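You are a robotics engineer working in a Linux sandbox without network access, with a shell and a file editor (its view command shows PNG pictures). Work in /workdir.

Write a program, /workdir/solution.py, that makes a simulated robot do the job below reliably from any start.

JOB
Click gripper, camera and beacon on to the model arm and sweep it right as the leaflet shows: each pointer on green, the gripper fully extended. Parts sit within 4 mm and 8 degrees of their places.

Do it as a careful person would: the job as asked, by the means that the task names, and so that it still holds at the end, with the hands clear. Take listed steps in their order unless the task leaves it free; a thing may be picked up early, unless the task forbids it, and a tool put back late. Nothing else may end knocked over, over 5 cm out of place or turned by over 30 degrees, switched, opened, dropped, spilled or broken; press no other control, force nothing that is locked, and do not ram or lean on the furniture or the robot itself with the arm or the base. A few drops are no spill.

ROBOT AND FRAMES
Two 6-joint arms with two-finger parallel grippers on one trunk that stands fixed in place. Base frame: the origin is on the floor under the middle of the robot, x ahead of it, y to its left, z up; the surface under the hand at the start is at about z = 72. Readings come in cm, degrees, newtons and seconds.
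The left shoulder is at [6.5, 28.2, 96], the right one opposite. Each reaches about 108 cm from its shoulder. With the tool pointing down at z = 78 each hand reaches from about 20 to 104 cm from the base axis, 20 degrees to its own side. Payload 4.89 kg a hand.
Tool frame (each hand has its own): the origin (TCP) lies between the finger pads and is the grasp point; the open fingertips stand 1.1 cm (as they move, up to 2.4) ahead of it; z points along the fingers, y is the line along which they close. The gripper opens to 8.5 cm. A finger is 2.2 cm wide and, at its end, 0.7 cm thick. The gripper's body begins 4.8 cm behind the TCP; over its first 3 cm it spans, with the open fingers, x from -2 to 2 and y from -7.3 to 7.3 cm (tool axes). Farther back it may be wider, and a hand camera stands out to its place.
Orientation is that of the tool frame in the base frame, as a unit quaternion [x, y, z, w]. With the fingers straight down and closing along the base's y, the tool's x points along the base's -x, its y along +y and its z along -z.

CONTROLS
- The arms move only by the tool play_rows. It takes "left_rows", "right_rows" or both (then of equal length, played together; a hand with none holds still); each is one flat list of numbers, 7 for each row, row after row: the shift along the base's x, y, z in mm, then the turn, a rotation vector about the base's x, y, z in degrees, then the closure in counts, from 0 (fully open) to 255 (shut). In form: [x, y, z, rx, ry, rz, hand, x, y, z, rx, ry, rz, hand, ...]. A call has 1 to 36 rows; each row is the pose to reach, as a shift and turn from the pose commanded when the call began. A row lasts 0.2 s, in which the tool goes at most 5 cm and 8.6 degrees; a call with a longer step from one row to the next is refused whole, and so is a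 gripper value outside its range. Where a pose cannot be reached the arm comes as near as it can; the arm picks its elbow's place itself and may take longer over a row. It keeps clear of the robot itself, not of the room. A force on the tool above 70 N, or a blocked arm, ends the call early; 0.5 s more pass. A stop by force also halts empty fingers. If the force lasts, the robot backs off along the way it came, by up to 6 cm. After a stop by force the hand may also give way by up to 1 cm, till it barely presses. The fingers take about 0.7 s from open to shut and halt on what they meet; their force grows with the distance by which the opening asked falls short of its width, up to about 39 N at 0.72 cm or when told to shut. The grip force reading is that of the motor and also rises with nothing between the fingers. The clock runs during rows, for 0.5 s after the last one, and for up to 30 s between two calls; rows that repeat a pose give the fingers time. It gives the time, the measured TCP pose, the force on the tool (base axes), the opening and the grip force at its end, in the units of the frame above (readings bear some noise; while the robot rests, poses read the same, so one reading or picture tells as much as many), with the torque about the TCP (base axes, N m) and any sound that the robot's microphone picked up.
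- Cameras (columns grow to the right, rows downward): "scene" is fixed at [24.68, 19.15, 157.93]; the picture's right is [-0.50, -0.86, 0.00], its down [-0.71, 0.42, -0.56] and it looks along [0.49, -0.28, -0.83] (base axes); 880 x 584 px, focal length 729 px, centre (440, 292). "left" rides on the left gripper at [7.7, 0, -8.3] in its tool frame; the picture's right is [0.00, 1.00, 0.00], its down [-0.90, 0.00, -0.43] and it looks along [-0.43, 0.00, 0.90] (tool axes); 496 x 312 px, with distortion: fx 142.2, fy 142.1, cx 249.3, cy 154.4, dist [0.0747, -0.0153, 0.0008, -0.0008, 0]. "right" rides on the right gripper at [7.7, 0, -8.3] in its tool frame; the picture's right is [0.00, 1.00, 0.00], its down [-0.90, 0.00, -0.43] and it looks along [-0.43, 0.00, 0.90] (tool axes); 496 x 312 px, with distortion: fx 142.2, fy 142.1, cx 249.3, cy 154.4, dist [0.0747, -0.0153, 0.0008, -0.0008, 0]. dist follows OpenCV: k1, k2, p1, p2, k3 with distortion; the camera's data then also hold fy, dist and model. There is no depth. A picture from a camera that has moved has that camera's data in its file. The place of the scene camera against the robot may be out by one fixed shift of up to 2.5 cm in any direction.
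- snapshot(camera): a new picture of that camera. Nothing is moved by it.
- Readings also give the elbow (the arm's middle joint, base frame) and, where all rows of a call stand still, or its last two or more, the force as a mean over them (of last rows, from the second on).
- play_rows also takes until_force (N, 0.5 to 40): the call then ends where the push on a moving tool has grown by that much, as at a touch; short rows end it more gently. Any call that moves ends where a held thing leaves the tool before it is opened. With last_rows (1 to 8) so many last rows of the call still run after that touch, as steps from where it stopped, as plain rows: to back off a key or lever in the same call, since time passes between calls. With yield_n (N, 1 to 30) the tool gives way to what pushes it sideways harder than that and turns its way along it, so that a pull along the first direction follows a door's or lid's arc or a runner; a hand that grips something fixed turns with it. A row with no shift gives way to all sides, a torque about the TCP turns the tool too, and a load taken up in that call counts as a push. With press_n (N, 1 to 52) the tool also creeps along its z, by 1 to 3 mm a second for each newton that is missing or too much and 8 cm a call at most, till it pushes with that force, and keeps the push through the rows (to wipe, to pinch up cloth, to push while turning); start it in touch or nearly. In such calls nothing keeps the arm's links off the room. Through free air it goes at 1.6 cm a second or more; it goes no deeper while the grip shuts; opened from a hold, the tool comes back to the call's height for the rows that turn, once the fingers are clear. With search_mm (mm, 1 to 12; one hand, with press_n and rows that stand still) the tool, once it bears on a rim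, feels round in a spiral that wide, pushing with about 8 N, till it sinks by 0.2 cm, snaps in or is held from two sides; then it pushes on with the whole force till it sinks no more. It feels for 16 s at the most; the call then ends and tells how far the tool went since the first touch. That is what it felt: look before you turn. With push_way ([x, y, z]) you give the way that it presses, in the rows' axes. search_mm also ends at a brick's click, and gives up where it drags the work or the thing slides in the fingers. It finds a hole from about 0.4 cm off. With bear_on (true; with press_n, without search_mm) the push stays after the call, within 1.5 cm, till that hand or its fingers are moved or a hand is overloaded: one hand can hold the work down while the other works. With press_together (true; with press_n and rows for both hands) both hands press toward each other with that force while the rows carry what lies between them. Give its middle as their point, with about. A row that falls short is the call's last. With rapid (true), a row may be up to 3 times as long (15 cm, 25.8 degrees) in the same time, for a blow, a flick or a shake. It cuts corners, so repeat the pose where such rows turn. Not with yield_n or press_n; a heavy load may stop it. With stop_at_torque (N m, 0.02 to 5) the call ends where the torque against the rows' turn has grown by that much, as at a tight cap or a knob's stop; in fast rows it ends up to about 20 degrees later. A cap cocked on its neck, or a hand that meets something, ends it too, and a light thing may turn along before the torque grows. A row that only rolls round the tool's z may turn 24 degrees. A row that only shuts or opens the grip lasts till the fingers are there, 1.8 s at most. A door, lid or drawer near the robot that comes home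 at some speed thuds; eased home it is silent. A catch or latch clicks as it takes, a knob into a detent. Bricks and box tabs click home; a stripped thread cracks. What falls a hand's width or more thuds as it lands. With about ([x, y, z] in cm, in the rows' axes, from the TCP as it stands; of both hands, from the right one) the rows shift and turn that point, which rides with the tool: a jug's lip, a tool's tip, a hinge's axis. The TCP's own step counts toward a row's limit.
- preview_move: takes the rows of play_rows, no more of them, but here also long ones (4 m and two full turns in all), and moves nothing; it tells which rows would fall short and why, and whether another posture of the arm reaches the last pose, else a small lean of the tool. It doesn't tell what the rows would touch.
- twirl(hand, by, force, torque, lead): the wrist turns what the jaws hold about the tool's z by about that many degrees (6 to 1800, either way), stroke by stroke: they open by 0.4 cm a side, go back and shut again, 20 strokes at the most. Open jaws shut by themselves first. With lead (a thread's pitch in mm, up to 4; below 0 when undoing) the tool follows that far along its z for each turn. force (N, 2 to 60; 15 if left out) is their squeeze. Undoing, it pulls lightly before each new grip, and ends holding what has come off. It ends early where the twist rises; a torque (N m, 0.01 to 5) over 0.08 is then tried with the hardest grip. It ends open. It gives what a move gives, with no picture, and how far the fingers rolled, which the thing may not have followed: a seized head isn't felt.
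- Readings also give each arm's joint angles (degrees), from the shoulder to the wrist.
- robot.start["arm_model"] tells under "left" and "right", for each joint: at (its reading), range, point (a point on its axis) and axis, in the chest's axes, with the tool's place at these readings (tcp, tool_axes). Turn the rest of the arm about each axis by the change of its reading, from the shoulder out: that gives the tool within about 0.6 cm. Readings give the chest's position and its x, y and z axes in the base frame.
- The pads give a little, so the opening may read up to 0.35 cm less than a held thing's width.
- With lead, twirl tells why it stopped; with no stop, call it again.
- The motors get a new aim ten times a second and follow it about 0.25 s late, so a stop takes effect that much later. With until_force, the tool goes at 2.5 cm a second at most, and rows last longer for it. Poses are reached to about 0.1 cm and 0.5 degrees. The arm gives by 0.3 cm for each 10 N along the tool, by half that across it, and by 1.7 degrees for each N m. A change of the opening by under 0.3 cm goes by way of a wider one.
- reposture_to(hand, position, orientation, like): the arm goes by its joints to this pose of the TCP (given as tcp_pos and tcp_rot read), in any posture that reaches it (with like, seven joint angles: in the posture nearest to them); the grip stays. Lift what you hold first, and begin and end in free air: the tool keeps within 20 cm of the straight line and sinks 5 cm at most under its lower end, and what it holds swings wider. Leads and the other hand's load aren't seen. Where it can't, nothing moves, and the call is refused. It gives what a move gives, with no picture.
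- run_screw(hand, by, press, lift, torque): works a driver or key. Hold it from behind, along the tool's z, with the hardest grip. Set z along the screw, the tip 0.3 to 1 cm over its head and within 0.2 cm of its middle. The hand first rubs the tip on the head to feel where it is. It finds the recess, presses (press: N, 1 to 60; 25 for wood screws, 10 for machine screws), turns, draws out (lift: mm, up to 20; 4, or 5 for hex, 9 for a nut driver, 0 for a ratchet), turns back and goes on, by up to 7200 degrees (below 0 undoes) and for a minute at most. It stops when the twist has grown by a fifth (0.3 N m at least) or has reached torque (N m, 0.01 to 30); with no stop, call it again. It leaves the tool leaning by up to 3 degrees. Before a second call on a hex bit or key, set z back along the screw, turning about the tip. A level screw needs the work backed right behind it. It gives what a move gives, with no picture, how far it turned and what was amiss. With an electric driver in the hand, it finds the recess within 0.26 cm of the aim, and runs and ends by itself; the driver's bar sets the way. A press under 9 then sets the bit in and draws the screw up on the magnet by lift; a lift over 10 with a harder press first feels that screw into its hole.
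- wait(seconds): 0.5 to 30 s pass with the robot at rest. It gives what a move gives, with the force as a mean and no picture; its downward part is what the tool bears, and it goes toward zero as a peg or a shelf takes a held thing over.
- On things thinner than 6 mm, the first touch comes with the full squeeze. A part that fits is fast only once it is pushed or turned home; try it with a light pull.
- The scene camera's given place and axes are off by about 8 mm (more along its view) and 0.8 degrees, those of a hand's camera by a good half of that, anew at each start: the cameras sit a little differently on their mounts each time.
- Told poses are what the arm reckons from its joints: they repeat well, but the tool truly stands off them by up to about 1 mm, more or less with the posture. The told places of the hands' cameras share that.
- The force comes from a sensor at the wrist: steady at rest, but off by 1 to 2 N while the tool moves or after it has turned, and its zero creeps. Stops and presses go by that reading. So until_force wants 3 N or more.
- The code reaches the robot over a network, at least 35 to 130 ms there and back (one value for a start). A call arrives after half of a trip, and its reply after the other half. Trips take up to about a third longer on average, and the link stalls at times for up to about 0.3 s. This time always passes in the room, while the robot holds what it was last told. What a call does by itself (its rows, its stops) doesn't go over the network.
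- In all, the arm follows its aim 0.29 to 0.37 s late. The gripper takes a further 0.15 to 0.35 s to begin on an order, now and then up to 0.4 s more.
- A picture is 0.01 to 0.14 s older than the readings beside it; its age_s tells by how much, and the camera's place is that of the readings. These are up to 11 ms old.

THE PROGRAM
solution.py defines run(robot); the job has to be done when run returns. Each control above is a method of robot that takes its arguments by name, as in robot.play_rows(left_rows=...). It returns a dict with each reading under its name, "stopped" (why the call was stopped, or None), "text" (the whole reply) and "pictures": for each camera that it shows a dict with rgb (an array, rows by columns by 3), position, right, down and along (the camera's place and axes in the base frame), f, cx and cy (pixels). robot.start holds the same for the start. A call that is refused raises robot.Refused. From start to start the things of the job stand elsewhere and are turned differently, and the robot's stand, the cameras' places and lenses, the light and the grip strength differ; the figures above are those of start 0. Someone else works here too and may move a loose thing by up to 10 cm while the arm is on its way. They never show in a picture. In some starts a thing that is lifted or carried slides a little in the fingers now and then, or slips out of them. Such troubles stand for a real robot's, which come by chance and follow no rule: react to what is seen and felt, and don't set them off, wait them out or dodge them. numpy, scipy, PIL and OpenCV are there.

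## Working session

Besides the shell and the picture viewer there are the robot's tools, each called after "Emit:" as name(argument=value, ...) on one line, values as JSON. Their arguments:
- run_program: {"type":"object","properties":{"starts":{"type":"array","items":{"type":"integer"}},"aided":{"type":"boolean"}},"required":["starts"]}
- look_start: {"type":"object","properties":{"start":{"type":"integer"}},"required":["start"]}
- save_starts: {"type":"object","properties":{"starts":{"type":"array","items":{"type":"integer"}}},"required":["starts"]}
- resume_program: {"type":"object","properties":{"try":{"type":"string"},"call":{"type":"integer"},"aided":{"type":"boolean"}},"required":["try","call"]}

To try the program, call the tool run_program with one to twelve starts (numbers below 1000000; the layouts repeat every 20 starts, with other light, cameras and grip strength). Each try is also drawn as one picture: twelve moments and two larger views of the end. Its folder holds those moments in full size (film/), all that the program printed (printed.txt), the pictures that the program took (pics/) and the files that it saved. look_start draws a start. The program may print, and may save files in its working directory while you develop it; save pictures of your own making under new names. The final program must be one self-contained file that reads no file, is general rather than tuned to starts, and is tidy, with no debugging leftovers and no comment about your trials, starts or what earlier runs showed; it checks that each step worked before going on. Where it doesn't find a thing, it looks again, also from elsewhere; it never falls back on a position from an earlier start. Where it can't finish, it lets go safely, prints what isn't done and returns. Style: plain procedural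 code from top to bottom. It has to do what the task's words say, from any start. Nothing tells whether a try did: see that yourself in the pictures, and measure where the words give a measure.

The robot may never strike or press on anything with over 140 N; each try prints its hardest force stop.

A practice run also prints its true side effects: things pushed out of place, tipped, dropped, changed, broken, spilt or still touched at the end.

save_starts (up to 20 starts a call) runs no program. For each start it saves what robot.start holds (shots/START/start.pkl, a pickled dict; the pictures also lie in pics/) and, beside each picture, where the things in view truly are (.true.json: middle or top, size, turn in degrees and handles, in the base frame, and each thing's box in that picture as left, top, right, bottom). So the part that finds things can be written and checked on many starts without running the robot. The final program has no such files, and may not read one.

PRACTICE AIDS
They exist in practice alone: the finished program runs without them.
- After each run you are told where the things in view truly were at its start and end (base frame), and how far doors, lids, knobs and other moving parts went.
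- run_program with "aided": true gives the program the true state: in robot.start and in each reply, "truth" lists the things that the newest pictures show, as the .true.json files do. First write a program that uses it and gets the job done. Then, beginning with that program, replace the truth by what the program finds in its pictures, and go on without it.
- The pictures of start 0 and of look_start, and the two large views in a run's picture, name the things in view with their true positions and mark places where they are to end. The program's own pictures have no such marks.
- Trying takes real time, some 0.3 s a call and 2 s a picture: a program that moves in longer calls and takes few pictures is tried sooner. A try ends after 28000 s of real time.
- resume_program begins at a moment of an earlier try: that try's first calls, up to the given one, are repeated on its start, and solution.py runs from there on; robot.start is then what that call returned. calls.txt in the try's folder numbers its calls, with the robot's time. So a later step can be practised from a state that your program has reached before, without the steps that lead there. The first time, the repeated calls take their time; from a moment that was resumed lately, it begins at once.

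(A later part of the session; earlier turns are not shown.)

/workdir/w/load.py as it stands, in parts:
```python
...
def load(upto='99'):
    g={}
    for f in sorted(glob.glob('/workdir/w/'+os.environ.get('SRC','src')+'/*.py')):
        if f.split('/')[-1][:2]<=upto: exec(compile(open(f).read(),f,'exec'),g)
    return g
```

```bash
cd /workdir/w; cat src/80_plans.py
```

```text
# ---------------------------------------------------------------- choosing grasps

PITCHES = (0, 4, 8, 12, 16, 25, 35, 47, 60)


def supposing(cell, **changes):
    """The state of the work as it would be after some changes."""
    return SimpleNamespace(**{**vars(cell), **changes})


def pinch(roll, pitch, height, depth, shift, width):
    """The tool frame that pinches a body lying along z at a height, with the fingertips so deep past its axis."""
    return frame(Z * height, Z * roll) @ spin(Y, 180 + pitch) @ frame((shift, 0, depth - fingertip(width)))


def covered(grasp, width, band, face=0.0):
    """How much of a band of the body lies between the pads, as a mean over a face of this width."""
    points = np.linspace(*band, 30)[:, None, None] * Z + np.linspace(*span(face), 15)[:, None] * np.cross(Z, grasp[:3, 1])
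    points = carry(inv(grasp), points)
    return np.mean((abs(points[..., 0]) < 1.1) & (points[..., 2] < fingertip(width))) * (band[1] - band[0])


def backed(tools):
    """The frames on the way from each tool frame straight back to its standoff."""
    return tools[..., None, :, :] @ np.array([frame(-Z * back) for back in np.linspace(0, STANDOFF, 5)])


def raised(tools, way):
    return np.array([frame(way * height) for height in (0, 1, 2.2, 3.5)]) @ tools[..., None, :, :]


def way_out(pose):
    """The direction in which a part is taken off its seat or off the table."""
    return pose[:3, 2] if pose[2, 2] > 0.7 else Z


def tightness(gaps, least):
    return 3 * max(least + 0.4 - gaps.min(), 0) if gaps.min() > least else np.inf


def hand_costs(cell):
    costs = [0.8 * (hand is not cell.hand) + 0.4 * (not hand.calibrated) for hand in cell.hands.values()]
    return costs + cell.random.uniform(0, 1.5 * cell.failures, 2)


def cheapest(cell, costs, extra):
    """The index of the least cost when an extra cost, which is slow to work out, is added; None if all are infinite.

    After failures the costs are shaken, so that another way is tried."""
    costs = costs + cell.random.uniform(0, 0.4 * cell.failures, costs.shape)
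    best, least, patience = None, np.inf, 150
    for index in zip(*np.unravel_index(np.argsort(costs, axis=None), costs.shape)):
        patience -= best is not None
        if costs[index] >= least or patience < 0:
            break
        total = costs[index] + extra(*index)
        if total < least:
            best, least = index, total
    return best


@lru_cache(maxsize=None)
def exact_grasps(name, pitches, floor):
    """The grasps in a part's frame that hold it squarely, by roll and kind, with their costs and widths."""
    part = PARTS[name]
    grasps, costs = [], []
    pitches = {sign * pitch for sign in (1, -1) for pitch in pitches}
    for pitch, depth, shift in product(sorted(pitches), (-0.2, 0.1, 0.4, 0.8), part.shifts):
        sine, cosine = np.sin(np.radians(pitch)), np.cos(np.radians(pitch))
        height = max(floor, part.floor) + depth * cosine + 1.1 * abs(sine) - shift * sine
        rolls = [pinch(roll, pitch, height, depth, shift, width) for roll, width in part.widths.items()]
        bite = covered(rolls[0], part.widths[0], part.band, part.face)
        if bite > 0.4 and (abs(pitch) > 20 or depth == 0.4):
            grasps.append(rolls)
            costs.append((pitch / 40) ** 2 + 0.3 * abs(shift) - 3 * bite)
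    return SimpleNamespace(frames=np.swapaxes(grasps, 0, 1), costs=np.tile(costs, (len(part.widths), 1)) - min(costs),
                           widths=part.widths, symmetry=part.symmetry, solids=part.solids)


def plan_carry(cell, name, grasps, source, targets):
    """A hand and a grasp that take a part from one frame and put it at one of several. None if there are none."""
    hands, sites, around = list(cell.hands.values()), [source, *targets], obstacles(cell, name)
    ways = [Z] + [way_out(target) for target in targets]
    rolls, widths = np.array(list(grasps.widths.items())).T

    @lru_cache(maxsize=None)
    def site_cost(which, site, roll, kind):
        arm, tool, solids = hands[which].arm, sites[site] @ grasps.frames[roll, kind], around + hands[which].neighbour
        opened = clearance(arm, backed(tool), hand_balls(widths[roll] + SPARE), solids + placed([(sites[site], grasps.solids)]))
        return tightness(opened, 0.25) + tightness(clearance(arm, raised(tool, ways[site]), hand_balls(widths[roll]), solids), 0.12)

    def extra(which, first, target, second, kind):
        cost = site_cost(which, 0, first, kind)
        return cost + site_cost(which, target + 1, second, kind) if np.isfinite(cost) else cost

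    strains = np.array([[strain(hand.arm, np.concatenate([backed(pose @ grasps.frames), raised(pose @ grasps.frames, way)], 2)).max(2)
                         for pose, way in zip(sites, ways)] for hand in hands])
    take = strains[:, 0] + grasps.costs + hand_costs(cell)[:, None, None]
    put = strains[:, 1:] + np.linspace(0, 1.5, len(targets))[:, None, None]
    misfit = np.where((rolls[:, None] - rolls) % grasps.symmetry, np.inf, 0)
    best = cheapest(cell, take[:, :, None, None] + put[:, None] + misfit[:, None, :, None], extra)
    if best is None:
        return None
    which, first, target, second, kind = best
    return SimpleNamespace(hand=hands[which], grasp=grasps.frames[first, kind], width=widths[first],
                           target=targets[target], turn=spin(Z, rolls[second] - rolls[first]))


def plan_seating(cell, name, source):
    return plan_carry(cell, name, exact_grasps(name, PITCHES, HIGH_FLOOR), source, [seat_of(cell, name)])


def free_spots(cell, name):
    """Spots of bare table between the arms with room to stand a part on, the best first."""
    masks = [uncovered(view, own_hand(view, with_load=False)) for view in cell.overview]
    bare = cv2.erode(cv2.GaussianBlur(colour_map(cell.overview, masks, "plain", cell.table), (0, 0), 1.5), np.ones((17, 17)))
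    points = MAP[::5, ::5] + Z * cell.table
    gaps = least_gap(points[:, :, None] + Z * 1.1, 3, standing_model(cell) + loose_solids(cell, name) + cell.leaflet)
    score = 6 * bare[::5, ::5] + np.minimum(gaps, 3.5) - norm(points[..., :2] - (62, 0), axis=-1) / 8
    score[(bare[::5, ::5] < 0.6) | (gaps < 1.5)] = -np.inf
    spots = []
    while len(spots) < 5 and np.isfinite(score.max()):
        spots.append(points[np.unravel_index(score.argmax(), score.shape)])
        score[norm(points - spots[-1], axis=-1) < 7] = -np.inf
    return spots


def plan_standing(cell, name):
    """A plan to stand a part on a free spot, from where it can be taken anew; one that is upside down is laid there."""
    pose, spots = cell.loose[name], free_spots(cell, name)
    if pose[2, 2] < -0.7:
        targets = [lying for spot in spots[:2] for lying in resting_poses(name, spot, 90, (0, 90))[::2]]
        return plan_carry(cell, name, exact_grasps(name, (120, 135), HIGH_FLOOR), pose, targets)
    targets = [frame(spot, Z * yaw) for spot in spots for yaw in range(0, PARTS[name].symmetry, 45)]
    grasps = exact_grasps(name, PITCHES, HIGH_FLOOR) if pose[2, 2] > 0.7 else exact_grasps(name, (25, 35, 47, 60, 68), 0)
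    return plan_carry(cell, name, grasps, pose, targets)


def plan_shifting(cell, name):
    """A plan to take a part round its middle, however it rests, and to lay it on a free spot, top toward the robot."""
    pose = cell.loose[name]
    upright = spin(Z, np.degrees(np.arctan2(pose[1, 2], pose[0, 2])))
    corners = carry(inv(upright) @ pose, corners_of(name))
    low, high = corners.min(0), corners.max(0)
    upright = upright @ frame((*(low + high)[:2] / 2, max(low[2], cell.table)))
    widths = {roll: round(np.ptp(corners @ spin(Z, roll)[:3, 1]) + 0.3, 1) for roll in range(0, 360, 15)}
    pitches = np.array([0, -18, 18, -34, 34, -48, 48, -60, 60])
    heights = 0.35 + 0.55 * np.cos(np.radians(pitches)) + 1.1 * abs(np.sin(np.radians(pitches)))
    frames = np.array([[pinch(roll, pitch, height, 0.55, 0, 2.0) for pitch, height in zip(pitches, heights)] for roll in widths])
    grasps = SimpleNamespace(frames=frames, costs=1.5 * np.array(list(widths.values()))[:, None] + (pitches / 40) ** 2,
                             widths=widths, symmetry=360, solids=[])
    targets = [frame(spot, Z * yaw) for yaw, spot in product((180, 135, 225, 90, 270, 0), free_spots(cell, name))]
    plan = plan_carry(cell, name, grasps, upright, targets)
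    if plan:
        plan.grasp, plan.target = upright @ plan.grasp, plan.target @ inv(upright) @ pose
    return plan


@lru_cache(maxsize=None)
def handle_of(joint):
    """What is pinched to move a joint: the link, the solid, its width, the grasps in the link's frame and their costs."""
    if joint in ("wrist", "slide"):
        kinds = product((90, 270), range(-90, 91, 15), (4.3,), (0.5, 0.9), (-0.7, 0, 0.7))
        grasps = [pinch(*kind, 2.38) for kind in kinds]
        bites = np.array([covered(grasp, 2.38, (3.8, 4.8)) for grasp in grasps])
        return 5, COLLAR, 2.38, np.array(grasps), np.where(bites > 0.65, 3 * (1 - bites), np.inf)
    link, tube, width, middle = (3, FOREARM_TUBE, 2.13, 4.35) if joint == "elbow" else (2, UPPER_TUBE, 2.3, 4.85)
    kinds = np.array(list(product(range(0, 360, 15), (55, 72, 90, 108, 125, -55, -72, -90, -108, -125), (-0.7, 0, 0.7))))
    grasps = [spin(X, -90) @ pinch(roll, pitch, middle + along, 1.0, 0, width) for roll, pitch, along in kinds]
    return link, tube, width, np.array(grasps), ((abs(kinds[:, 1]) - 90) / 45) ** 2 + 0.2 * abs(kinds[:, 2] - 0.3)


def plan_stroke(cell, joint, goal):
    """A hand and a grasp that move a joint to a goal, or else part of the way."""
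    index, hands = JOINTS.index(joint), list(cell.hands.values())
    link, handle, width, grasps, grasp_costs = handle_of(joint)
    ways = [np.linspace(cell.joints[index], cell.joints[index] + share * (goal - cell.joints[index]), 6) for share in (1, 0.55, 0.35)]
    stages = [[supposing(cell, joints=np.where(np.arange(5) == index, value, cell.joints)) for value in way] for way in ways]
    frames = np.array([[link_frames(cell.base, stage.joints) for stage in way] for way in stages])
    tools = frames[:, None, :, link] @ grasps[:, None]
    links = model_solids(cell, (handle, BARREL if handle is COLLAR else None))
    still = room(cell) + loose_solids(cell) + placed(zip(frames[0, 0, :index + 1], links))
    moving = placed(zip(frames[0, 0, index + 1:], links[index + 1:]))
    first, lasts = obstacles(cell), [obstacles(way[-1]) for way in stages]

    def extra(which, way, grasp):
        arm, path, other = hands[which].arm, tools[way, grasp], hands[which].neighbour
        return (tightness(clearance(arm, path, hand_balls(width), still + other), 0.25)
                + tightness(clearance(arm, path[:1], hand_balls(width), moving), 0.05 if handle is COLLAR else 0.25)
                + tightness(clearance(arm, backed(path[0]), hand_balls(width + SPARE), first + other), 0.3)
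                + tightness(clearance(arm, backed(path[-1]), hand_balls(width + SPARE), lasts[way] + other), 0.3))

    every = np.concatenate([tools, backed(tools[:, :, 0]), backed(tools[:, :, -1])], 2)
    costs = np.array([strain(hand.arm, every).max(2) for hand in hands]) + grasp_costs
    best = cheapest(cell, costs + hand_costs(cell)[:, None, None] + np.array([0, 2.0, 4.0])[:, None], extra)
    if best is None:
        raise Stuck(f"no hand can get at the {joint}")
    return SimpleNamespace(hand=hands[best[0]], link=link, width=width, grasp=grasps[best[2]], end=ways[best[1]][-1])
```

```bash
cd /workdir/w; cat src/90_steps.py; diff src/30_pictures.py vB/30_pictures.py; cat fe.py fs.py
```

```text
# ---------------------------------------------------------------- clicking parts on

def open_fingers(cell, hand):
    work_fingers(cell, hand, min(max(hand.opening, 2) + SPARE, FULLY_OPEN))


def draw_back(cell, hand):
    hand.held = None
    move(cell, hand, hand.aim @ frame(-Z * STANDOFF), 0.8)


def let_go(cell, hand):
    open_fingers(cell, hand)
    draw_back(cell, hand)


def holding(cell, hand):
    """Whether the part is still between the fingers; if it is not, it is taken to lie somewhere below."""
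    if hand.held and hand.opening < 0.6:
        cell.loose[hand.held] = frame((hand.tool @ hand.hold)[:3, 3] * [1, 1, 0] + Z * cell.table)
        cell.matches.pop(hand.held, None)
        hand.held = None
    return hand.held is not None


def still_there(cell, name):
    """Checks and refines a loose part's frame in one more picture."""
    pose, match = fit_part(cell, name, cell.loose[name], [snapshot(cell, cell.hand)], (0.1, 0.1, 0.05, 0.5, 0.5, 2), (3, 2, 1.5))
    if match > ROUGH_MATCH:
        cell.loose[name] = pose
    return match > ROUGH_MATCH


def pick_up(cell, name, plan):
    """Takes a part and lifts it. False if it was not where it had been, or was not caught as planned."""
    hand, part = plan.hand, PARTS[name]
    work_fingers(cell, hand, plan.width + SPARE)
    if not (travel(cell, hand, cell.loose[name] @ plan.grasp @ frame(-Z * STANDOFF)) and still_there(cell, name)):
        return False
    standoff = hand.aim
    if move(cell, hand, cell.loose[name] @ plan.grasp, 0.5, until_force=6) and still_there(cell, name):
        work_fingers(cell, hand, 0)
        if part.symmetry > 90 and abs(hand.opening - part.widths[0] - part.widths[90] + plan.width - 0.03) < 0.1:
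            cell.loose[name] = cell.loose[name] @ spin(Z, 90)
        elif -0.2 < hand.opening - plan.width < 0.3:
            off = (inv(hand.tool) @ cell.loose.pop(name) - inv(plan.grasp)) @ np.r_[Z * part.middle, 1]
            hand.held, hand.hold = name, frame(off[:3] * [1, 0, 1]) @ inv(plan.grasp)
            move(cell, hand, frame(Z * 3.5) @ hand.aim, 0.5)
            return holding(cell, hand)
        work_fingers(cell, hand, plan.width + SPARE)
    move(cell, hand, standoff, 0.8)
    return False


def bring_over(cell, hand, place, height):
    """Carries the held part to a height over a place and measures its hold there. Returns the view, or None."""
    for _ in range(3):
        if holding(cell, hand) and travel(cell, hand, place @ frame(Z * height) @ inv(hand.hold)) and holding(cell, hand):
            view = snapshot(cell, hand)
            fit_hold(cell, hand, view)
            return view
    holding(cell, hand)
    return None


def within_reach(cell, hand, pose):
    """Whether the hand can put the part down at a frame as it now holds it, and open there."""
    tool, solids = pose @ inv(hand.hold), obstacles(cell)
    return (np.isfinite(strain(hand.arm, raised(tool, way_out(pose)))).all()
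            and clearance(hand.arm, backed(tool), hand_balls(round(hand.opening + SPARE, 1)), solids).min() > 0.1)


def set_down(cell, hand, pose):
    """Stands the held part on the table. False if it is still held."""
    name = hand.held
    if within_reach(cell, hand, pose) and travel(cell, hand, frame(Z * 3.5) @ pose @ inv(hand.hold)) and holding(cell, hand):
        fit_hold(cell, hand, snapshot(cell, hand))
        move(cell, hand, frame(-Z * 0.1) @ pose @ inv(hand.hold), 0.3, until_force=5)
        if holding(cell, hand):
            cell.loose[name] = hand.tool @ hand.hold
            let_go(cell, hand)
    return not holding(cell, hand)


def put_away(cell, hand):
    """Stands whatever the hand holds on a free spot of the table."""
    if holding(cell, hand):
        for spot, yaw in product(free_spots(cell, hand.held), range(0, 360, 30)):
            if set_down(cell, hand, frame(spot, Z * yaw)):
                return
        raise Stuck(f"there is no room to put the {hand.held} down")


def shift_part(cell, name):
    """Takes a part that rests awkwardly and lays it where it is easily seen and reached. False if no hand gets at it."""
    plan = plan_shifting(cell, name)
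    if not plan:
        return False
    hand = plan.hand
    use(cell, hand)
    work_fingers(cell, hand, plan.width + SPARE)
    if travel(cell, hand, plan.grasp @ frame(-Z * STANDOFF)):
        if not move(cell, hand, plan.grasp, 0.5, until_force=6):
            move(cell, hand, hand.aim @ frame(-Z * 0.5))
        work_fingers(cell, hand, 0)
        if hand.opening > 0.6:
            hand.held, hand.hold = name, inv(hand.tool) @ cell.loose.pop(name)
            move(cell, hand, frame(Z * 3.5) @ hand.aim, 0.5)
            set_down(cell, hand, plan.target)
        else:
            let_go(cell, hand)
    cell.matches.pop(name, None)
    return True


def fetch_from_under(cell, name):
    """Swings or lifts the model's arm to get at a part under it, and takes the arm back again."""
    if not plan_shifting(supposing(cell, base=None), name):
        raise Stuck(f"the {name} is out of reach")
    before = cell.joints
    for joint in ("turret", "shoulder"):
        set_joint(cell, joint, ASIDE)
        locate(cell, name)
        fetched = shift_part(cell, name)
        put_away(cell, cell.hand)
        set_joint(cell, joint, before)
        if fetched:
            return
    raise Stuck(f"no hand can get at the {name}")


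def push_home(cell, hand, home, way):
    """Pushes the part along its seat's axis, never far ahead of where it has got, and gives way to the seat's rim.

    Returns how far short of its seat it came to a halt."""
    at_rest, stalls, free = hand.force, 0, True
    short = dot(hand.tool[:3, 3] - home[:3, 3], way)
    while free and stalls < 4 and short > -0.5 and holding(cell, hand):
        free = move(cell, hand, frame(way * (short - 0.35 - 0.07 * stalls)) @ home, 0.12)
        if cell.latched[hand.held]:
            return 0.0
        before, short = short, dot(hand.tool[:3, 3] - home[:3, 3], way)
        stalls = stalls + 1 if before - short < 0.06 else 0
        aside = np.cross(way, np.cross(hand.force - at_rest, way))
        home = frame(unit(aside) * np.clip(0.04 * (norm(aside) - 1.2), 0, 0.1)) @ home
    return short if holding(cell, hand) else np.inf


def leave_latched(cell, hand, way):
    """Lets go of a part that has sunk into its seat. If it is not latched then, it is gripped and pushed anew."""
    name = hand.held
    for tries_left in (2, 1, 0):
        grip = frame(way * 0.1) @ hand.tool
        open_fingers(cell, hand)
        if cell.latched[name] or not (hand.held and tries_left):
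            break
        move(cell, hand, grip, 0.2)
        work_fingers(cell, hand, 0)
        push_home(cell, hand, frame(-way * 0.2) @ grip, way)
    draw_back(cell, hand)


def insert(cell, hand, plan):
    """Lines the held part up with its seat by sight, pushes it on and lets go. False if it does not go on."""
    name, depth = hand.held, PARTS[hand.held].depth
    cell.latched[name] = False

    def place():
        return seat_of(cell, name) @ plan.turn

    view = bring_over(cell, hand, place(), depth + 2.5)
    if view and not fit_model(cell, [view], 0.1, (4, 3, 2, 1.5), ROUGH_MATCH):
        look_at_model(cell)
        view = bring_over(cell, hand, place(), depth + 2.5)
    if not view or not within_reach(cell, hand, place()):
        return False
    for nudge in ((0, 0), (0, 0), (0.18, 0), (-0.18, 0), (0, 0.18), (0, -0.18)):
        if abs(hand.opening - plan.width) > 0.35:
            break
        move(cell, hand, place() @ frame(Z * (depth + 0.55)) @ inv(hand.hold), 0.4)
        if not holding(cell, hand):
            break
        view = snapshot(cell, hand)
        fit_hold(cell, hand, view)
        if not fit_model(cell, [view], 0.06, (3, 2, 1.5), ROUGH_MATCH):
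            break
        home, way = place() @ frame((*nudge, 0)) @ inv(hand.hold), place()[:3, 2]
        move(cell, hand, frame(way * (depth + 0.2)) @ home, 0.2)
        if push_home(cell, hand, home, way) < 0.25:
            leave_latched(cell, hand, way)
            return True
        move(cell, hand, frame(way * (depth + 0.8)) @ home, 0.3)
    move(cell, hand, frame(place()[:3, 2] * 2) @ hand.aim, 0.5)
    return False


def check_seat(cell, name, views):
    """Measures a part on its seat. It is booked as seated if it has latched and sits true, or else as loose."""
    cell.seated = [other for other in cell.seated if other != name]
    seat = seat_of(cell, name)
    pose, match = fit_part(cell, name, seat, views, (0.2, 0.2, 0.3, 4, 4, 4), (4, 3, 2, 1.5))
    shift, turn = difference(seat, pose)
    if cell.latched[name] and match > ROUGH_MATCH and norm(shift) < 0.3 and norm(turn) < 7:
        cell.seated.append(name)
    else:
        cell.loose[name] = pose if match > MATCH else frame(seat[:3, 3] * [1, 1, 0] + Z * cell.table)
        cell.matches[name] = match


def is_on(cell, name):
    return name in cell.seated and cell.latched[name]


def click_on(cell, name):
    """Takes a part to its seat; one that cannot go there as it rests is first stood or laid elsewhere."""
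    cell.seated, missed = [other for other in cell.seated if other != name], 0
    for attempt in range(16):
        cell.failures = missed + attempt // 4
        locate(cell, name)
        exact = cell.matches[name] > MATCH and missed < 3
        direct = exact and plan_seating(cell, name, cell.loose[name])
        plan = direct or exact and plan_standing(cell, name)
        if not plan:
            if not shift_part(cell, name):
                fetch_from_under(cell, name)
            missed = 0
        else:
            use(cell, plan.hand)
            if not pick_up(cell, name, plan):
                missed += 1
            elif not direct:
                set_down(cell, plan.hand, plan.target @ plan.turn)
            elif insert(cell, plan.hand, plan):
                cell.seated.append(name)
                views = look(cell, carry(seat_of(cell, name), Z * 1.5), 16, 3, [snapshot(cell, plan.hand)])
                check_seat(cell, name, look_at_model(cell, views))
                if is_on(cell, name):
                    return
            else:
                missed += holding(cell, plan.hand)
        put_away(cell, cell.hand)
    raise Stuck(f"the {name} does not click on")


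def part_order(cell):
    """The parts as listed, unless the gripper would bar the way to the camera's seat."""
    if plan_seating(supposing(cell, seated=["gripper"]), "camera", seat_of(cell, "camera")):
        return list(PARTS)
    return ["camera", "gripper", "beacon"]


# ---------------------------------------------------------------- setting joints

def joint_is_set(cell, joint, goal=GOAL):
    return (abs(cell.joints - goal) < TOLERANCE)[JOINTS.index(joint)]


def lead(cell, plan, end):
    """Pinches the link and leads it to a setting of the joints, as long as it follows easily."""
    hand, at_rest = plan.hand, plan.hand.force
    work_fingers(cell, hand, 0)
    settings = np.linspace(cell.joints, end, int(np.max(abs(end - cell.joints) / PACE)) + 2)[1:]
    for stretch in np.array_split(settings, len(settings) // 10 + 1):
        if abs(hand.opening - plan.width) > 0.4 or norm(hand.force - at_rest) > 30:
            return
        if not follow(cell, hand, [link_frames(cell.base, joints)[plan.link] @ plan.grasp for joints in stretch]):
            return
        cell.joints = stretch[-1]


def stroke(cell, joint, plan):
    """Takes a link along its joint's path; a turret that has strayed from its mark is drawn back on the way."""
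    hand, index = plan.hand, JOINTS.index(joint)

    def grasp():
        return link_frames(cell.base, cell.joints)[plan.link] @ plan.grasp

    work_fingers(cell, hand, plan.width + SPARE)
    if not (travel(cell, hand, grasp() @ frame(-Z * STANDOFF))
            and fit_model(cell, [snapshot(cell, hand)], 0.08, (3, 2, 1.5), ROUGH_MATCH)):
        return
    standoff, end = hand.aim, cell.joints.copy()
    if abs(end[0] - GOAL[0]) < 10:
        end[0] = GOAL[0]
    onward = 1 if joint == "slide" else np.sign(plan.end - cell.joints[index])
    end[index] = plan.end + onward * OVERRUN[index] * (1 + 0.2 * cell.failures)
    if move(cell, hand, grasp(), 0.5, until_force=6):
        lead(cell, plan, end)
        let_go(cell, hand)
    else:
        move(cell, hand, standoff, 0.8)


def set_joint(cell, joint, goal=GOAL):
    """Moves a joint until it is seen at its goal. The slide is drawn against its stop even if it looks extended."""
    for attempt in range(6):
        if joint_is_set(cell, joint, goal) and (attempt or joint != "slide"):
            return
        cell.failures = max(attempt - 1, 0)
        plan = plan_stroke(cell, joint, goal[JOINTS.index(joint)])
        use(cell, plan.hand)
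        stroke(cell, joint, plan)
        look_at_model(cell, count=3)
    if not joint_is_set(cell, joint, goal):
        raise Stuck(f"the {joint} does not come to its mark")


# ---------------------------------------------------------------- the job

def inspect(cell):
    """Measures every joint and every seated part anew."""
    for name in list(cell.seated):
        views = look(cell, carry(seat_of(cell, name), Z * 1.5), 17, 2)
        check_seat(cell, name, look_at_model(cell, views))
    look_at_model(cell, count=4)


def undone(cell):
    return ([f"the {name} is not clicked on" for name in PARTS if not is_on(cell, name)]
            + [f"the {joint} is not set" for joint in LEAFLET_ORDER if not joint_is_set(cell, joint)])


def work(cell):
    """Clicks the parts on and sets the joints. A part that comes off on the way is put back before the next joint."""
    take_stock(cell)
    order = part_order(cell)
    for joint in LEAFLET_ORDER:
        for name in order:
            if not is_on(cell, name):
                click_on(cell, name)
        set_joint(cell, joint)
    inspect(cell)


def clear_hands(cell):
    for hand in cell.hands.values():
        put_away(cell, hand)
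        park(cell, hand)


def run(robot):
    cell = begin(robot)
    for _ in range(3):
        for stage in (work, clear_hands):
            try:
                stage(cell)
            except (Stuck, robot.Refused) as trouble:
                print("Stopped:", trouble)
        if not undone(cell):
            print("Done.")
            return
    print("Not done:", "; ".join(undone(cell)))
87a88
>     full_light = shade[hits[1:3, keep], 0].mean(0)
93,94c94,95
<     profile = sum(read(view.tones, across + tangent[:, None] * d) for d in (-0.7, 0.7)) / 2
<     profile = np.einsum("ijk,ik->ij", profile, step / (step ** 2).sum(1)[:, None])
---
>     tones = sum(read(view.tones, across + tangent[:, None] * d) for d in (-0.7, 0.7)) / 2
>     profile = np.einsum("ijk,ik->ij", tones, step / (step ** 2).sum(1)[:, None])
101c102,103
<     weight = np.clip((peak - 0.08) / 0.2, 0, 1) * (np.maximum(before, after) < peak * 1.05)
---
>     light = np.clip(tones[np.arange(len(best)), best + 2, 0] / full_light, 0.3, 1)
>     weight = np.clip((peak / light - 0.08) / 0.2, 0, 1) * (np.maximum(before, after) < peak * 1.05)
"""fe.py SRC TAG HALF [fns]: rerun stored fits with a source dir"""
import os,sys
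if __name__=='__main__': os.environ['SRC']=sys.argv[1]
from rp import *
import pickle,glob,hooks
g=load('99'); G=SimpleNamespace(**g); last=[0]
f0=g['fit']
def fit(*a):
    r=f0(*a); last[0]=r[1]; return r
g['fit']=fit
b0=g['best_of']
def cases(f,want=None):
    out,pics=pickle.load(open(f,'rb'))
    for c in out:
        if want and not want(c): continue
        cell,a=pickle.loads(c.blob)
        def back(v):
            v.lens['rgb']=pics[v.lens['rgb']]; w=G.make_view(v.hand,v.lens); w.opening=v.opening; return w
        a=[back(x) if hasattr(x,'lens') else [back(v) for v in x] if isinstance(x,list) and x and hasattr(x[0],'lens') else x for x in a]
        yield c,cell,a
H={'gripper':2.2,'camera':1.9,'beacon':1.9}
def perr(name,pose,T):
    t=T.get(hooks.NAMES[name])
    if not t: return np.full(5,np.nan)
    sym=180 if name=='gripper' else 90
    dy=0 if name=='beacon' or t['tilt']>20 else (np.degrees(np.arctan2(pose[1,0],pose[0,0]))-t['yaw']+sym/2)%sym-sym/2
    return np.r_[G.carry(pose,G.Z*H[name])-t['centre'],np.degrees(np.arccos(np.clip(pose[2,2],-1,1)))-t['tilt'],dy]
def merr(cell,T):
    try: j=np.array([T['turret']['now'],T['upper arm']['now']+90,T['forearm']['now'],T['wrist']['now'],T['slide']['now']])
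    except KeyError: return np.full(8,np.nan)
    return np.r_[cell.base[:3,3]-(T['turret']['pivot'][:2]+[72]),cell.joints-j]
def one(c,cell,a):
    if c.fn=='fit_hold':
        ms=[]; g['best_of']=lambda rs:(ms.append(b0(rs)),ms[-1])[1]
        g[c.fn](cell,*a); g['best_of']=b0; h=a[0]
        return h.held,ms[0][1],perr(h.held,h.tool@h.hold,c.truth)
    r=g[c.fn](cell,*a)
    if c.fn in('fit_part','fit_resting'): return a[0],r[1],perr(a[0],r[0],c.truth)
    return 'model',last[0],merr(cell,c.truth)
if __name__=='__main__':
    res=[]; fns=sys.argv[4:]
    for f in sorted(glob.glob('fits/*.pkl'))[int(sys.argv[3])::2]:
        for c,cell,a in cases(f,lambda c:not fns or c.fn in fns):
            res.append((c.run,c.n,c.fn,c.who,*one(c,cell,a)))
    pickle.dump(res,open(f'fe_{sys.argv[2]}_{sys.argv[3]}.pkl','wb'))
import pickle,sys,numpy as np,collections
np.set_printoptions(precision=2,suppress=True,linewidth=200)
def get(tag): return pickle.load(open(f'fe_{tag}_0.pkl','rb'))+pickle.load(open(f'fe_{tag}_1.pkl','rb'))
if __name__=='__main__':
  D=collections.defaultdict(lambda:collections.defaultdict(list))
  for tag in sys.argv[1:]:
    for run,n,fn,who,name,m,e in get(tag): D[(fn[4:],who,name)][tag].append((m,*e))
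  for key in sorted(D):
    for tag,A in D[key].items():
        A=np.array(A); A=A[np.isfinite(A).all(1)]
        if not len(A): continue
        ok=(np.linalg.norm(A[:,1:4],axis=1)<.45)&(abs(A[:,4])<12)&(abs(A[:,5])<12)
        s='%-34s %s'%(' '.join(key)[:34] if tag==sys.argv[1] else '',tag)
        if ok.any(): s+=' n%d m%s rms%s'%(ok.sum(),np.percentile(A[ok,0],[0,10,50]),np.sqrt((A[ok,1:]**2).mean(0)))
        if (~ok).any(): s+=' bad%d %s'%((~ok).sum(),np.sort(A[~ok,0])[::-1][:4])
        print(s)
```

```bash
cd /workdir/w; export OMP_NUM_THREADS=1 OPENBLAS_NUM_THREADS=1; (timeout 570 python fe.py vB B 0 & timeout 570 python fe.py vB B 1; wait); python fs.py A B; cat hooks.py
```

```text
hold bring_over beacon             A n26 m[0.2  0.22 0.25] rms[0.07 0.05 0.12 1.63 0.  ]
                                   B n26 m[0.24 0.28 0.33] rms[0.07 0.05 0.13 1.64 0.  ]
hold bring_over camera             A n27 m[0.14 0.19 0.28] rms[0.06 0.05 0.09 0.66 0.38]
                                   B n27 m[0.25 0.28 0.4 ] rms[0.05 0.05 0.11 0.73 0.38]
hold bring_over gripper            A n27 m[0.4  0.44 0.52] rms[0.06 0.08 0.12 1.15 0.48]
                                   B n27 m[0.48 0.54 0.66] rms[0.07 0.08 0.12 1.18 0.48]
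hold insert beacon                 A n25 m[0.18 0.19 0.21] rms[0.07 0.05 0.12 1.67 0.  ]
                                   B n25 m[0.18 0.24 0.29] rms[0.08 0.05 0.12 1.66 0.  ]
hold insert camera                 A n25 m[0.03 0.09 0.19] rms[0.04 0.04 0.08 0.68 0.32]
                                   B n25 m[0.09 0.13 0.27] rms[0.04 0.04 0.09 0.68 0.32]
hold insert gripper                A n30 m[0.37 0.4  0.5 ] rms[0.07 0.07 0.17 1.09 0.45]
                                   B n30 m[0.45 0.53 0.6 ] rms[0.07 0.07 0.17 1.08 0.45]
hold set_down beacon               A n6 m[0.13 0.2  0.3 ] rms[0.09 0.06 0.06 2.83 0.  ] bad1 [0.01]
                                   B n6 m[0.24 0.32 0.5 ] rms[0.08 0.06 0.07 2.86 0.  ] bad1 [0.03]
hold set_down camera               A n11 m[0.02 0.05 0.39] rms[0.13 0.07 0.07 1.14 0.6 ] bad1 [0.02]
                                   B n11 m[0.03 0.15 0.5 ] rms[0.13 0.07 0.07 1.14 0.6 ] bad1 [0.02]
hold set_down gripper              A n7 m[0.44 0.52 0.62] rms[0.07 0.03 0.08 0.88 0.57]
                                   B n7 m[0.59 0.63 0.66] rms[0.07 0.03 0.08 0.87 0.57]
model find_model model             A n25 m[0.49 0.55 0.76] rms[0.14 0.16 0.11 0.23 0.4  0.47 0.46 0.11] bad19 [0.75 0.71 0.68 0.67]
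                                   B n25 m[0.49 0.56 0.77] rms[0.14 0.16 0.11 0.23 0.4  0.46 0.46 0.11] bad19 [0.76 0.71 0.69 0.68]
model insert model                 A n160 m[0.35 0.56 0.73] rms[0.05 0.05 0.07 0.23 0.29 0.36 0.38 0.07]
                                   B n160 m[0.4  0.6  0.74] rms[0.05 0.05 0.07 0.23 0.29 0.36 0.37 0.07]
model look_at_model model          A n319 m[0.57 0.68 0.77] rms[0.07 0.07 0.06 0.25 0.33 0.41 0.37 0.07]
                                   B n319 m[0.6  0.7  0.79] rms[0.07 0.07 0.06 0.25 0.34 0.41 0.38 0.07]
model stroke model                 A n139 m[0.63 0.7  0.79] rms[0.06 0.06 0.05 0.19 0.25 0.4  0.39 0.05]
                                   B n139 m[0.68 0.71 0.8 ] rms[0.06 0.06 0.05 0.19 0.25 0.4  0.39 0.05]
mount use model                    A n53 m[0.62 0.66 0.74] rms[0.06 0.06 0.05 0.08 0.18 0.24 0.28 0.06]
                                   B n53 m[0.65 0.68 0.76] rms[0.06 0.06 0.05 0.08 0.18 0.24 0.29 0.06]
part check_seat beacon             A n51 m[0.55 0.6  0.66] rms[0.08 0.06 0.13 1.53 0.  ]
                                   B n51 m[0.56 0.65 0.7 ] rms[0.08 0.06 0.13 1.51 0.  ]
part check_seat camera             A n51 m[0.58 0.62 0.71] rms[0.06 0.06 0.06 1.27 0.37]
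                                   B n51 m[0.62 0.67 0.74] rms[0.06 0.06 0.06 1.28 0.43]
part check_seat gripper            A n51 m[0.57 0.67 0.75] rms[0.06 0.07 0.07 0.74 0.4 ] bad1 [0.06]
                                   B n51 m[0.59 0.69 0.75] rms[0.06 0.07 0.07 0.72 0.41] bad1 [0.06]
part look_at_part beacon           A n35 m[0.13 0.44 0.62] rms[0.05 0.09 0.09 1.72 0.  ] bad12 [0.17 0.1  0.09 0.07]
                                   B n34 m[0.2  0.59 0.71] rms[0.05 0.06 0.08 1.72 0.  ] bad13 [0.3  0.19 0.17 0.11]
part look_at_part camera           A n28 m[0.35 0.49 0.58] rms[0.05 0.06 0.05 0.67 4.41] bad35 [0.51 0.51 0.48 0.47]
                                   B n28 m[0.4  0.58 0.66] rms[0.05 0.06 0.05 0.71 4.13] bad35 [0.58 0.57 0.53 0.53]
part look_at_part gripper          A n16 m[0.51 0.57 0.73] rms[0.04 0.05 0.04 0.36 0.83] bad117 [0.31 0.3  0.29 0.28]
                                   B n17 m[0.59 0.65 0.81] rms[0.04 0.05 0.04 0.4  0.99] bad116 [0.34 0.33 0.3  0.3 ]
part look_at_seat beacon           A n1 m[0.64 0.64 0.64] rms[0.   0.04 0.14 0.97 0.  ] bad1 [0.02]
                                   B n1 m[0.64 0.64 0.64] rms[0.   0.04 0.14 0.97 0.  ] bad1 [0.02]
part look_at_seat camera           A n3 m[0.58 0.6  0.68] rms[0.06 0.1  0.03 0.86 0.54] bad1 [0.09]
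                                   B n3 m[0.66 0.68 0.75] rms[0.06 0.1  0.04 0.83 0.75] bad1 [0.13]
part look_at_seat gripper          A n1 m[0.73 0.73 0.73] rms[0.03 0.11 0.03 0.38 0.09] bad7 [0.19 0.11 0.11 0.09]
                                   B n1 m[0.75 0.75 0.75] rms[0.03 0.11 0.02 0.36 0.11] bad7 [0.22 0.13 0.12 0.09]
part still_there beacon            A n70 m[0.1  0.32 0.48] rms[0.05 0.06 0.1  1.98 0.  ]
                                   B n70 m[0.43 0.49 0.59] rms[0.05 0.06 0.1  1.97 0.  ]
part still_there camera            A n91 m[0.22 0.33 0.53] rms[0.05 0.06 0.05 0.61 0.84] bad1 [0.]
                                   B n91 m[0.29 0.5  0.66] rms[0.05 0.06 0.05 0.61 0.82] bad1 [0.]
part still_there gripper           A n86 m[0.42 0.51 0.63] rms[0.05 0.06 0.04 0.5  0.46]
                                   B n86 m[0.5  0.64 0.72] rms[0.06 0.06 0.04 0.49 0.45]
resting look_at_part beacon        A n40 m[0.4  0.46 0.62] rms[0.05 0.05 0.08 2.18 0.  ] bad2 [0.21 0.19]
                                   B n40 m[0.57 0.61 0.7 ] rms[0.05 0.05 0.08 2.09 0.  ] bad2 [0.22 0.2 ]
resting look_at_part camera        A n43 m[0.44 0.49 0.67] rms[0.05 0.05 0.05 0.75 0.91] bad1 [0.47]
                                   B n43 m[0.51 0.6  0.74] rms[0.05 0.05 0.05 0.78 0.93] bad1 [0.51]
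resting look_at_part gripper       A n44 m[0.44 0.56 0.71] rms[0.06 0.05 0.05 0.62 0.51] bad40 [0.28 0.28 0.28 0.27]
                                   B n44 m[0.59 0.66 0.77] rms[0.06 0.05 0.05 0.68 0.51] bad40 [0.32 0.28 0.28 0.28]
import time,traceback,sys,numpy as np
from types import SimpleNamespace
NAMES={'gripper':'model gripper','camera':'model camera','beacon':'beacon'}
def install(g,rec,verbose=True,drop=False):
    np.set_printoptions(precision=2,suppress=True,linewidth=200)
    G=SimpleNamespace(**g); last=SimpleNamespace(match=0,t0=time.process_time())
    def wrap(name,after=None,before=None):
        f=g[name]
        def w(*a,**k):
            pre=before(*a,**k) if before else None
            r=f(*a,**k)
            if after: after(r,pre,*a,**k)
            return r
        g[name]=w
    def P(*a): print(f'[{rec.n}]',*a,flush=True)
    def tj():
        T=rec.truth
        try: return np.array([T['turret']['now'],T['upper arm']['now']+90,T['forearm']['now'],T['wrist']['now'],T['slide']['now']])
        except KeyError: return None
    def merr(cell):
        j=tj()
        if j is None: return f'{cell.base[:3,3]} {cell.joints}'
        return f"db{cell.base[:3,3]-(rec.truth['turret']['pivot'][:2]+[72])} yaw{np.degrees(np.arctan2(cell.base[1,0],cell.base[0,0])):.1f} j{j} dj{cell.joints-j}"
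    def perr(name,pose):
        t=rec.truth.get(NAMES[name])
        if not t: return str(pose[:3,3])
        h={'gripper':2.2,'camera':1.9,'beacon':1.9}[name]
        return f"d{G.carry(pose,G.Z*h)-t['centre']} dyaw{(np.degrees(np.arctan2(pose[1,0],pose[0,0]))-t['yaw']+90)%180-90:.0f} tilt{np.degrees(np.arccos(min(1,pose[2,2]))):.0f}/{t['tilt']}"
    wrap('fit',lambda r,*a:setattr(last,'match',round(float(r[1]),2)))
    wrap('fit_mount',lambda r,p,cell,hand,v:(verbose or last.match<.6) and P('mount',hand.side,r,last.match,hand.mount_error[:3,3],merr(cell)))
    wrap('survey',lambda r,p,cell:(verbose or rec.n>25) and P('survey',cell.leaflet[0].centre))
    wrap('locate',lambda r,p,cell,n:(verbose or cell.matches[n]<.56) and P('locate',n,round(cell.matches[n],2),perr(n,cell.loose[n])))
    wrap('look_at_part',lambda r,p,cell,n,gs:r or P('  not at',gs[:3,3]))
    wrap('still_there',lambda r,p,cell,n:(verbose or not r or last.match<.33) and P('  there',r,last.match,perr(n,cell.loose[n])))
    wrap('pick_up',lambda r,p,cell,n,pl:P('pick',n,r,pl.hand.side,'w',pl.width,pl.hand.opening,'tilt%.0f'%np.degrees(np.arccos(-pl.grasp[2,2]))))
    def hold(r,p,cell,hand,v):
        d=G.difference(p,hand.hold)
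        if verbose or np.linalg.norm(d[0])>.12 or abs(d[1][1])>2: P('  hold',d[0],d[1][1].round(1),perr(hand.held,hand.tool@hand.hold))
    wrap('fit_hold',hold,lambda cell,hand,v:hand.hold)
    wrap('fit_model',lambda r,p,cell,views,*a:(not r or (verbose and len(views)==1)) and P('  model',r,len(views),last.match,merr(cell) if cell.base is not None else ''))
    wrap('look_at_model',lambda r,p,cell,*a,**k:verbose and P('look',last.match,merr(cell)))
    log=[]
    def fol(r,p,cell,hand,tools,**k):
        d=G.difference(tools[-1],hand.tool); log.append((d[0],hand.force,hand.opening,d[1]))
    wrap('follow',fol)
    def push(r,p,cell,hand,home,way):
        if verbose or r or len(log)>4: P('push',r,hand.side,G.difference(home,hand.tool)[0],'Fz',[round(float((l[1]-p)@way),1) for l in log],'F',log[-1][1]-p if log else '')
    wrap('push_home',push,lambda cell,hand,*a:(log.clear(),hand.force)[1])
    wrap('shift_part',lambda r,p,cell,n:P('shift',n,r,cell.hand.side,cell.loose[n][:3,3]))
    wrap('look_at_seat',lambda r,p,cell,n:P('  on seat?',n,r,last.match))
    wrap('set_down',lambda r,p,cell,hand,pose:r and P('set_down',pose[:3,3]))
    last.tf=-1
    def trav(r,p,cell,hand,goal,*a):
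        if not r and last.tf!=rec.n and not a: last.tf=rec.n; P('  travel failed',hand.side,goal[:3,3],hand.tool[:3,3])
    wrap('travel',trav)
    def seat(r,p,cell,n,v):
        if verbose or n not in cell.seated or last.match<.5: P('seat',n,n in cell.seated,last.match,perr(n,G.seat_of(cell,n)))
    wrap('check_seat',seat)
    def stroke(r,p,cell,j,pl):
        if verbose or len(log)<6 or max(np.linalg.norm(l[1]-log[2][1]) for l in log[3:])>12: P('stroke',j,pl.hand.side,round(pl.end,1),'op',[l[2] for l in log[3:-2]][::2],'dF',[int(np.linalg.norm(l[1]-log[2][1])) for l in log[3:]] if len(log)>3 else log)
    wrap('stroke',stroke,lambda *a:log.clear())
    wrap('set_joint',lambda r,p,cell,j,*a:verbose or P(j,cell.hand.side[0],cell.joints.round(1)))
    def keep(cell,*a):
        import pickle,os
        d=dict(vars(cell)); d['robot']=None; d['overview']=[]; d['reply']=None
        pickle.dump(d,open(os.path.join(getattr(rec,'dir','.') if 'dir' in vars(rec) else '.',f'cell_{rec.n}.pkl'),'wb'))
    for n in ('click_on','set_joint','inspect'): wrap(n,None,keep)
    wrap('clear_hands',lambda r,p,cell:P('end',merr(cell),cell.seated,'cpu',round(time.process_time()-last.t0)))
    def rest(r,p,cell,n,spot,views):
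        import pickle
        if 'dir' not in vars(rec):
            d=dict(vars(cell)); d['robot']=None; d['overview']=[]; d['reply']=None
            with open('rest.pkl','ab') as f: pickle.dump((rec.n,SimpleNamespace(**d),n,spot,views,rec.truth.get(NAMES[n]),r),f)
    wrap('fit_resting',rest)
    if drop:
        f0=g['follow']; done=set(); rng=np.random.default_rng(int(abs(rec.start['left_tcp_pos'][0])*100)+drop)
        mode={n:rng.choice(['way','way','end','seat']) for n in NAMES}
        def follow(cell,hand,tools,**k):
            tools=list(tools); n=hand.held
            if n and n not in done and (len(tools)>15 if mode[n]!='seat' else np.linalg.norm((tools[-1]@hand.hold)[:3,3]-G.seat_of(cell,n)[:3,3])<2):
                done.add(n); cut=len(tools) if mode[n]=='seat' else int(len(tools)*(rng.uniform(.15,.8) if mode[n]=='way' else rng.uniform(.8,1)))
                f0(cell,hand,tools[:cut]); G.set_opening(hand,hand.opening+1); f0(cell,hand,[hand.aim]*4)
                if mode[n]=='seat': f0(cell,hand,G.straight(hand.aim,G.frame(G.Z*3.5)@hand.aim))
                hand.closure=255; f0(cell,hand,[hand.aim]*4); P('TEST DROP',n,mode[n],hand.tool[:3,3],hand.opening)
                return False
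            return f0(cell,hand,tools,**k)
        g['follow']=follow
```

```bash
cd /workdir; ls; ls shots | head -30; python - <<'E'
import json,glob,numpy as np
np.set_printoptions(precision=1,suppress=True)
for s in range(20):
    f=glob.glob(f'shots/{s}/**/*scene*.true.json',recursive=True)
    if not f: continue
    t=json.load(open(f[0]))
    if s==0: print(json.dumps(t)[:1800])
E
cat w/dry.py
```

```text
pics
runs
shots
solution.py
start0
w
0
1
10
11
12
13
14
15
16
17
18
19
2
3
4
5
6
7
8
9
{"time_s": 0.0, "things": [{"name": "beacon", "centre": [61.7, 14.3, 73.9], "size": [2.3, 2.3, 3.8], "yaw": -30.0, "tilt": 0, "foot_top_z": [72.0, 75.8], "box": [315, 433, 335, 457]}, {"name": "model gripper", "centre": [62.5, 3.1, 74.2], "size": [2.2, 3.0, 4.4], "yaw": -49.0, "tilt": 0, "foot_top_z": [72.0, 76.4], "box": [389, 384, 417, 415]}, {"name": "model camera", "centre": [77.6, 5.2, 73.9], "size": [2.2, 2.0, 3.8], "yaw": 107.0, "tilt": 0, "foot_top_z": [72.0, 75.8], "box": [325, 306, 347, 331]}, {"name": "turret", "centre": [72.5, -13.7, 81.0], "moves": "turns", "axis": [0.0, 0.0, 1.0], "pivot": [72.5, -13.7, 78.0], "now": -45.0, "shut_open": [-45.0, 0.0], "box": [456, 229, 496, 286]}, {"name": "upper arm", "centre": [77.8, -8.4, 82.5], "moves": "turns", "axis": [0.71, -0.71, 0.0], "pivot": [72.5, -13.7, 82.5], "now": -90.0, "shut_open": [-90.0, 45.0], "box": [388, 216, 494, 263]}, {"name": "slide", "centre": [85.2, -1.0, 86.9], "moves": "slides", "axis": [0.0, 0.0, 1.0], "now": -0.0, "shut_open": [0.0, 3.0], "box": [332, 191, 351, 210]}, {"name": "forearm", "centre": [84.0, -2.2, 82.5], "moves": "turns", "axis": [0.71, -0.71, 0.0], "pivot": [79.2, -7.0, 82.5], "now": -0.0, "shut_open": [0.0, 110.0], "box": [328, 206, 420, 248]}, {"name": "wrist", "centre": [85.8, -0.4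, 84.7], "moves": "turns", "axis": [0.71, -0.71, 0.0], "pivot": [85.2, -1.0, 82.5], "now": 90.0, "shut_open": [-30.0, 90.0], "box": [311, 198, 357, 235]}, {"name": "parts block", "centre": [74.6, 2.9, 72.6], "size": [11.0, 5.0, 1.2], "yaw": -75.0, "tilt": 0, "foot_top_z": [72.0, 73.2], "box": [320, 299, 404, 371]}, {"name": "arm leaflet", "centre": [96.9, 9.8, 85.3], "size": [42.0, 19.3, 26.5], "yaw": -75.0, "tilt": 0, "foot_top_z": [72.0, 98.5], "box": [19, 10, 400, 371]}]}
"""kinematic dry run of the whole program with perfect perception"""
from rp import *
import pickle,time,sys,traceback
from plan_test import setup,g,G
from scipy.spatial.transform import Rotation as R
cases=[]
def install(cell,log):
    def follow(cell,hand,tools,**k):
        tools=list(tools); log['rows']+=len(tools)+1; log['calls']+=1+len(tools)//26
        hand.aim=hand.tool=tools[-1]; op=8.53-0.0336*hand.closure
        hand.opening=max(op,log.get('w',0)) if hand.closure>250 else op
        cell.reply={'heard':'snap' if hand.held and np.linalg.norm((hand.tool@hand.hold-G.seat_of(cell,hand.held))[:3,3])<.3 else None,'stopped':None}; G.listen(cell,hand)
        if not np.isfinite(G.posture(hand.arm,np.array(tools))).all(): log['o']+=' UNREACH '
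        return True
    g['follow']=follow
    def snap(cell,hand): log['calls']+=1; return SimpleNamespace(told=hand.tool@hand.mount)
    g['snapshot']=snap
    g['fit_model']=lambda *a:True
    def mount(cell,hand,v): hand.calibrated=True; return True
    g['fit_mount']=mount
    g['fit_part']=lambda cell,name,pose,*a:(pose,.8)
    g['fit_hold']=lambda *a:None
    g['find_spots']=lambda cell,name,v:[cell.loose[name][:3,3]]
    g['fit_resting']=lambda cell,name,s,v:(cell.loose[name],.8)
    g['find_model']=lambda *a:True
    g['find_leaflet']=lambda *a:None
    g['take_stock']=lambda cell:(G.park(cell,cell.hands['right']),G.survey(cell))
    def spots(cell,name):
        pts=np.array([(x,y,72.) for x in range(50,70,3) for y in range(-20,21,4)])
        gaps=G.least_gap(pts[:,None]+G.Z*1.1,3,G.standing_model(cell)+G.loose_solids(cell,name)+cell.leaflet)
        sc=np.minimum(gaps,3.5)-np.linalg.norm(pts[:,:2]-(62,0),axis=1)/8; out=[]
        for _ in range(5):
            out.append(pts[sc.argmax()]); sc[np.linalg.norm(pts-out[-1],axis=1)<7]=-99
        return out
    g['free_spots']=spots
    def pick(cell,n,pl):
        log['w']=pl.width; r=G.pick_up(cell,n,pl); log['o']+=f"{n[0]}{pl.hand.side[0]}{np.degrees(np.arccos(-pl.grasp[2,2])):.0f}{'' if r else '!'} "; return r
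    g['pick_up']=pick
    def stroke(cell,j,pl):
        log['w']=pl.width; j0=cell.joints; G.stroke(cell,j,pl); cell.joints=cell.joints if cell.joints is j0 else np.where(np.arange(5)==G.JOINTS.index(j),pl.end,cell.joints); log['o']+=f"{j[:2]}{pl.hand.side[0]}>{pl.end:.0f} "
    g['stroke']=stroke
    def shift(cell,n):
        log['w']=2; r=G.shift_part(cell,n); log['o']+='SHIFT ' if r else 'noshift '; return r
    g['shift_part']=shift
    def route(cell,hand,goal,m):
        t=time.process_time(); r=G.route(cell,hand,goal,m); t=time.process_time()-t; log['rt']+=t
        if r and hand.held: log['o']+='(z%.0f/%d) '%(max(x[2,3] for x in r),len(r))
        if t>1 or (r is None and m<1):
            log['o']+=f"[{'FAIL' if r is None else 'slow'} {t:.1f} m{m}] "
            cases.append((log['s'],G.obstacles(cell)+hand.neighbour,G.load_balls(hand),hand.arm,hand.aim,goal))
        return r
    g['route']=route
if __name__=='__main__':
  mode=sys.argv[1]
  for s in map(int,sys.argv[2:]):
    cell=setup(s%20); log=dict(rows=0,calls=0,o='',rt=0,s=s); install(cell,log); t=time.process_time(); rng=np.random.default_rng(s); cell.random=np.random.default_rng(s)
    if mode=='one':
        names=list(G.PARTS); k=rng.choice([0,0,1,1,2]); cell.seated=names[:k]; cell.latched.update(dict.fromkeys(cell.seated,True))
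        for n in cell.seated: del cell.loose[n]
    if mode!='plain':
        for n in G.PARTS if mode=='drop' else [names[k]]:
            while True:
                c=cell.loose[n][:3,3] if rng.random()<.4 else G.seat_of(cell,n)[:3,3]
                spot=np.r_[c[:2]+rng.normal(0,4,2),72]; ps=G.resting_poses(n,spot,rng.choice([0,90,90,90,90,180] if n!='beacon' else [0,90,90]))
                p=ps[rng.integers(len(ps))]
                if abs(p[2,2])<.5 and min(abs(p[2,0]),abs(p[2,1]))>.3: continue
                if G.least_gap(G.carry(p,G.corners_of(n)),0,G.standing_model(cell)+G.loose_solids(cell,n)+cell.leaflet)>.05: break
            cell.loose[n]=p; log['o']+=f"{n[0]}@{(p[:2,3]-cell.base[:2,3]).round()}/{np.degrees(np.arccos(p[2,2])):.0f} "
    try:
        if mode=='one': g['take_stock'](cell); g['click_on'](cell,names[k])
        else: g['work'](cell); g['clear_hands'](cell)
    except G.Stuck as e: log['o']+='STUCK '+str(e)
    print(s,log['o'],len(G.undone(cell)),'rows',log['rows'],'calls',log['calls'],'cpu %.0f route %.0f'%(time.process_time()-t,log['rt']),flush=True)
    pickle.dump(cases,open(f'cases_{mode}_{sys.argv[2]}.pkl','wb'))
```

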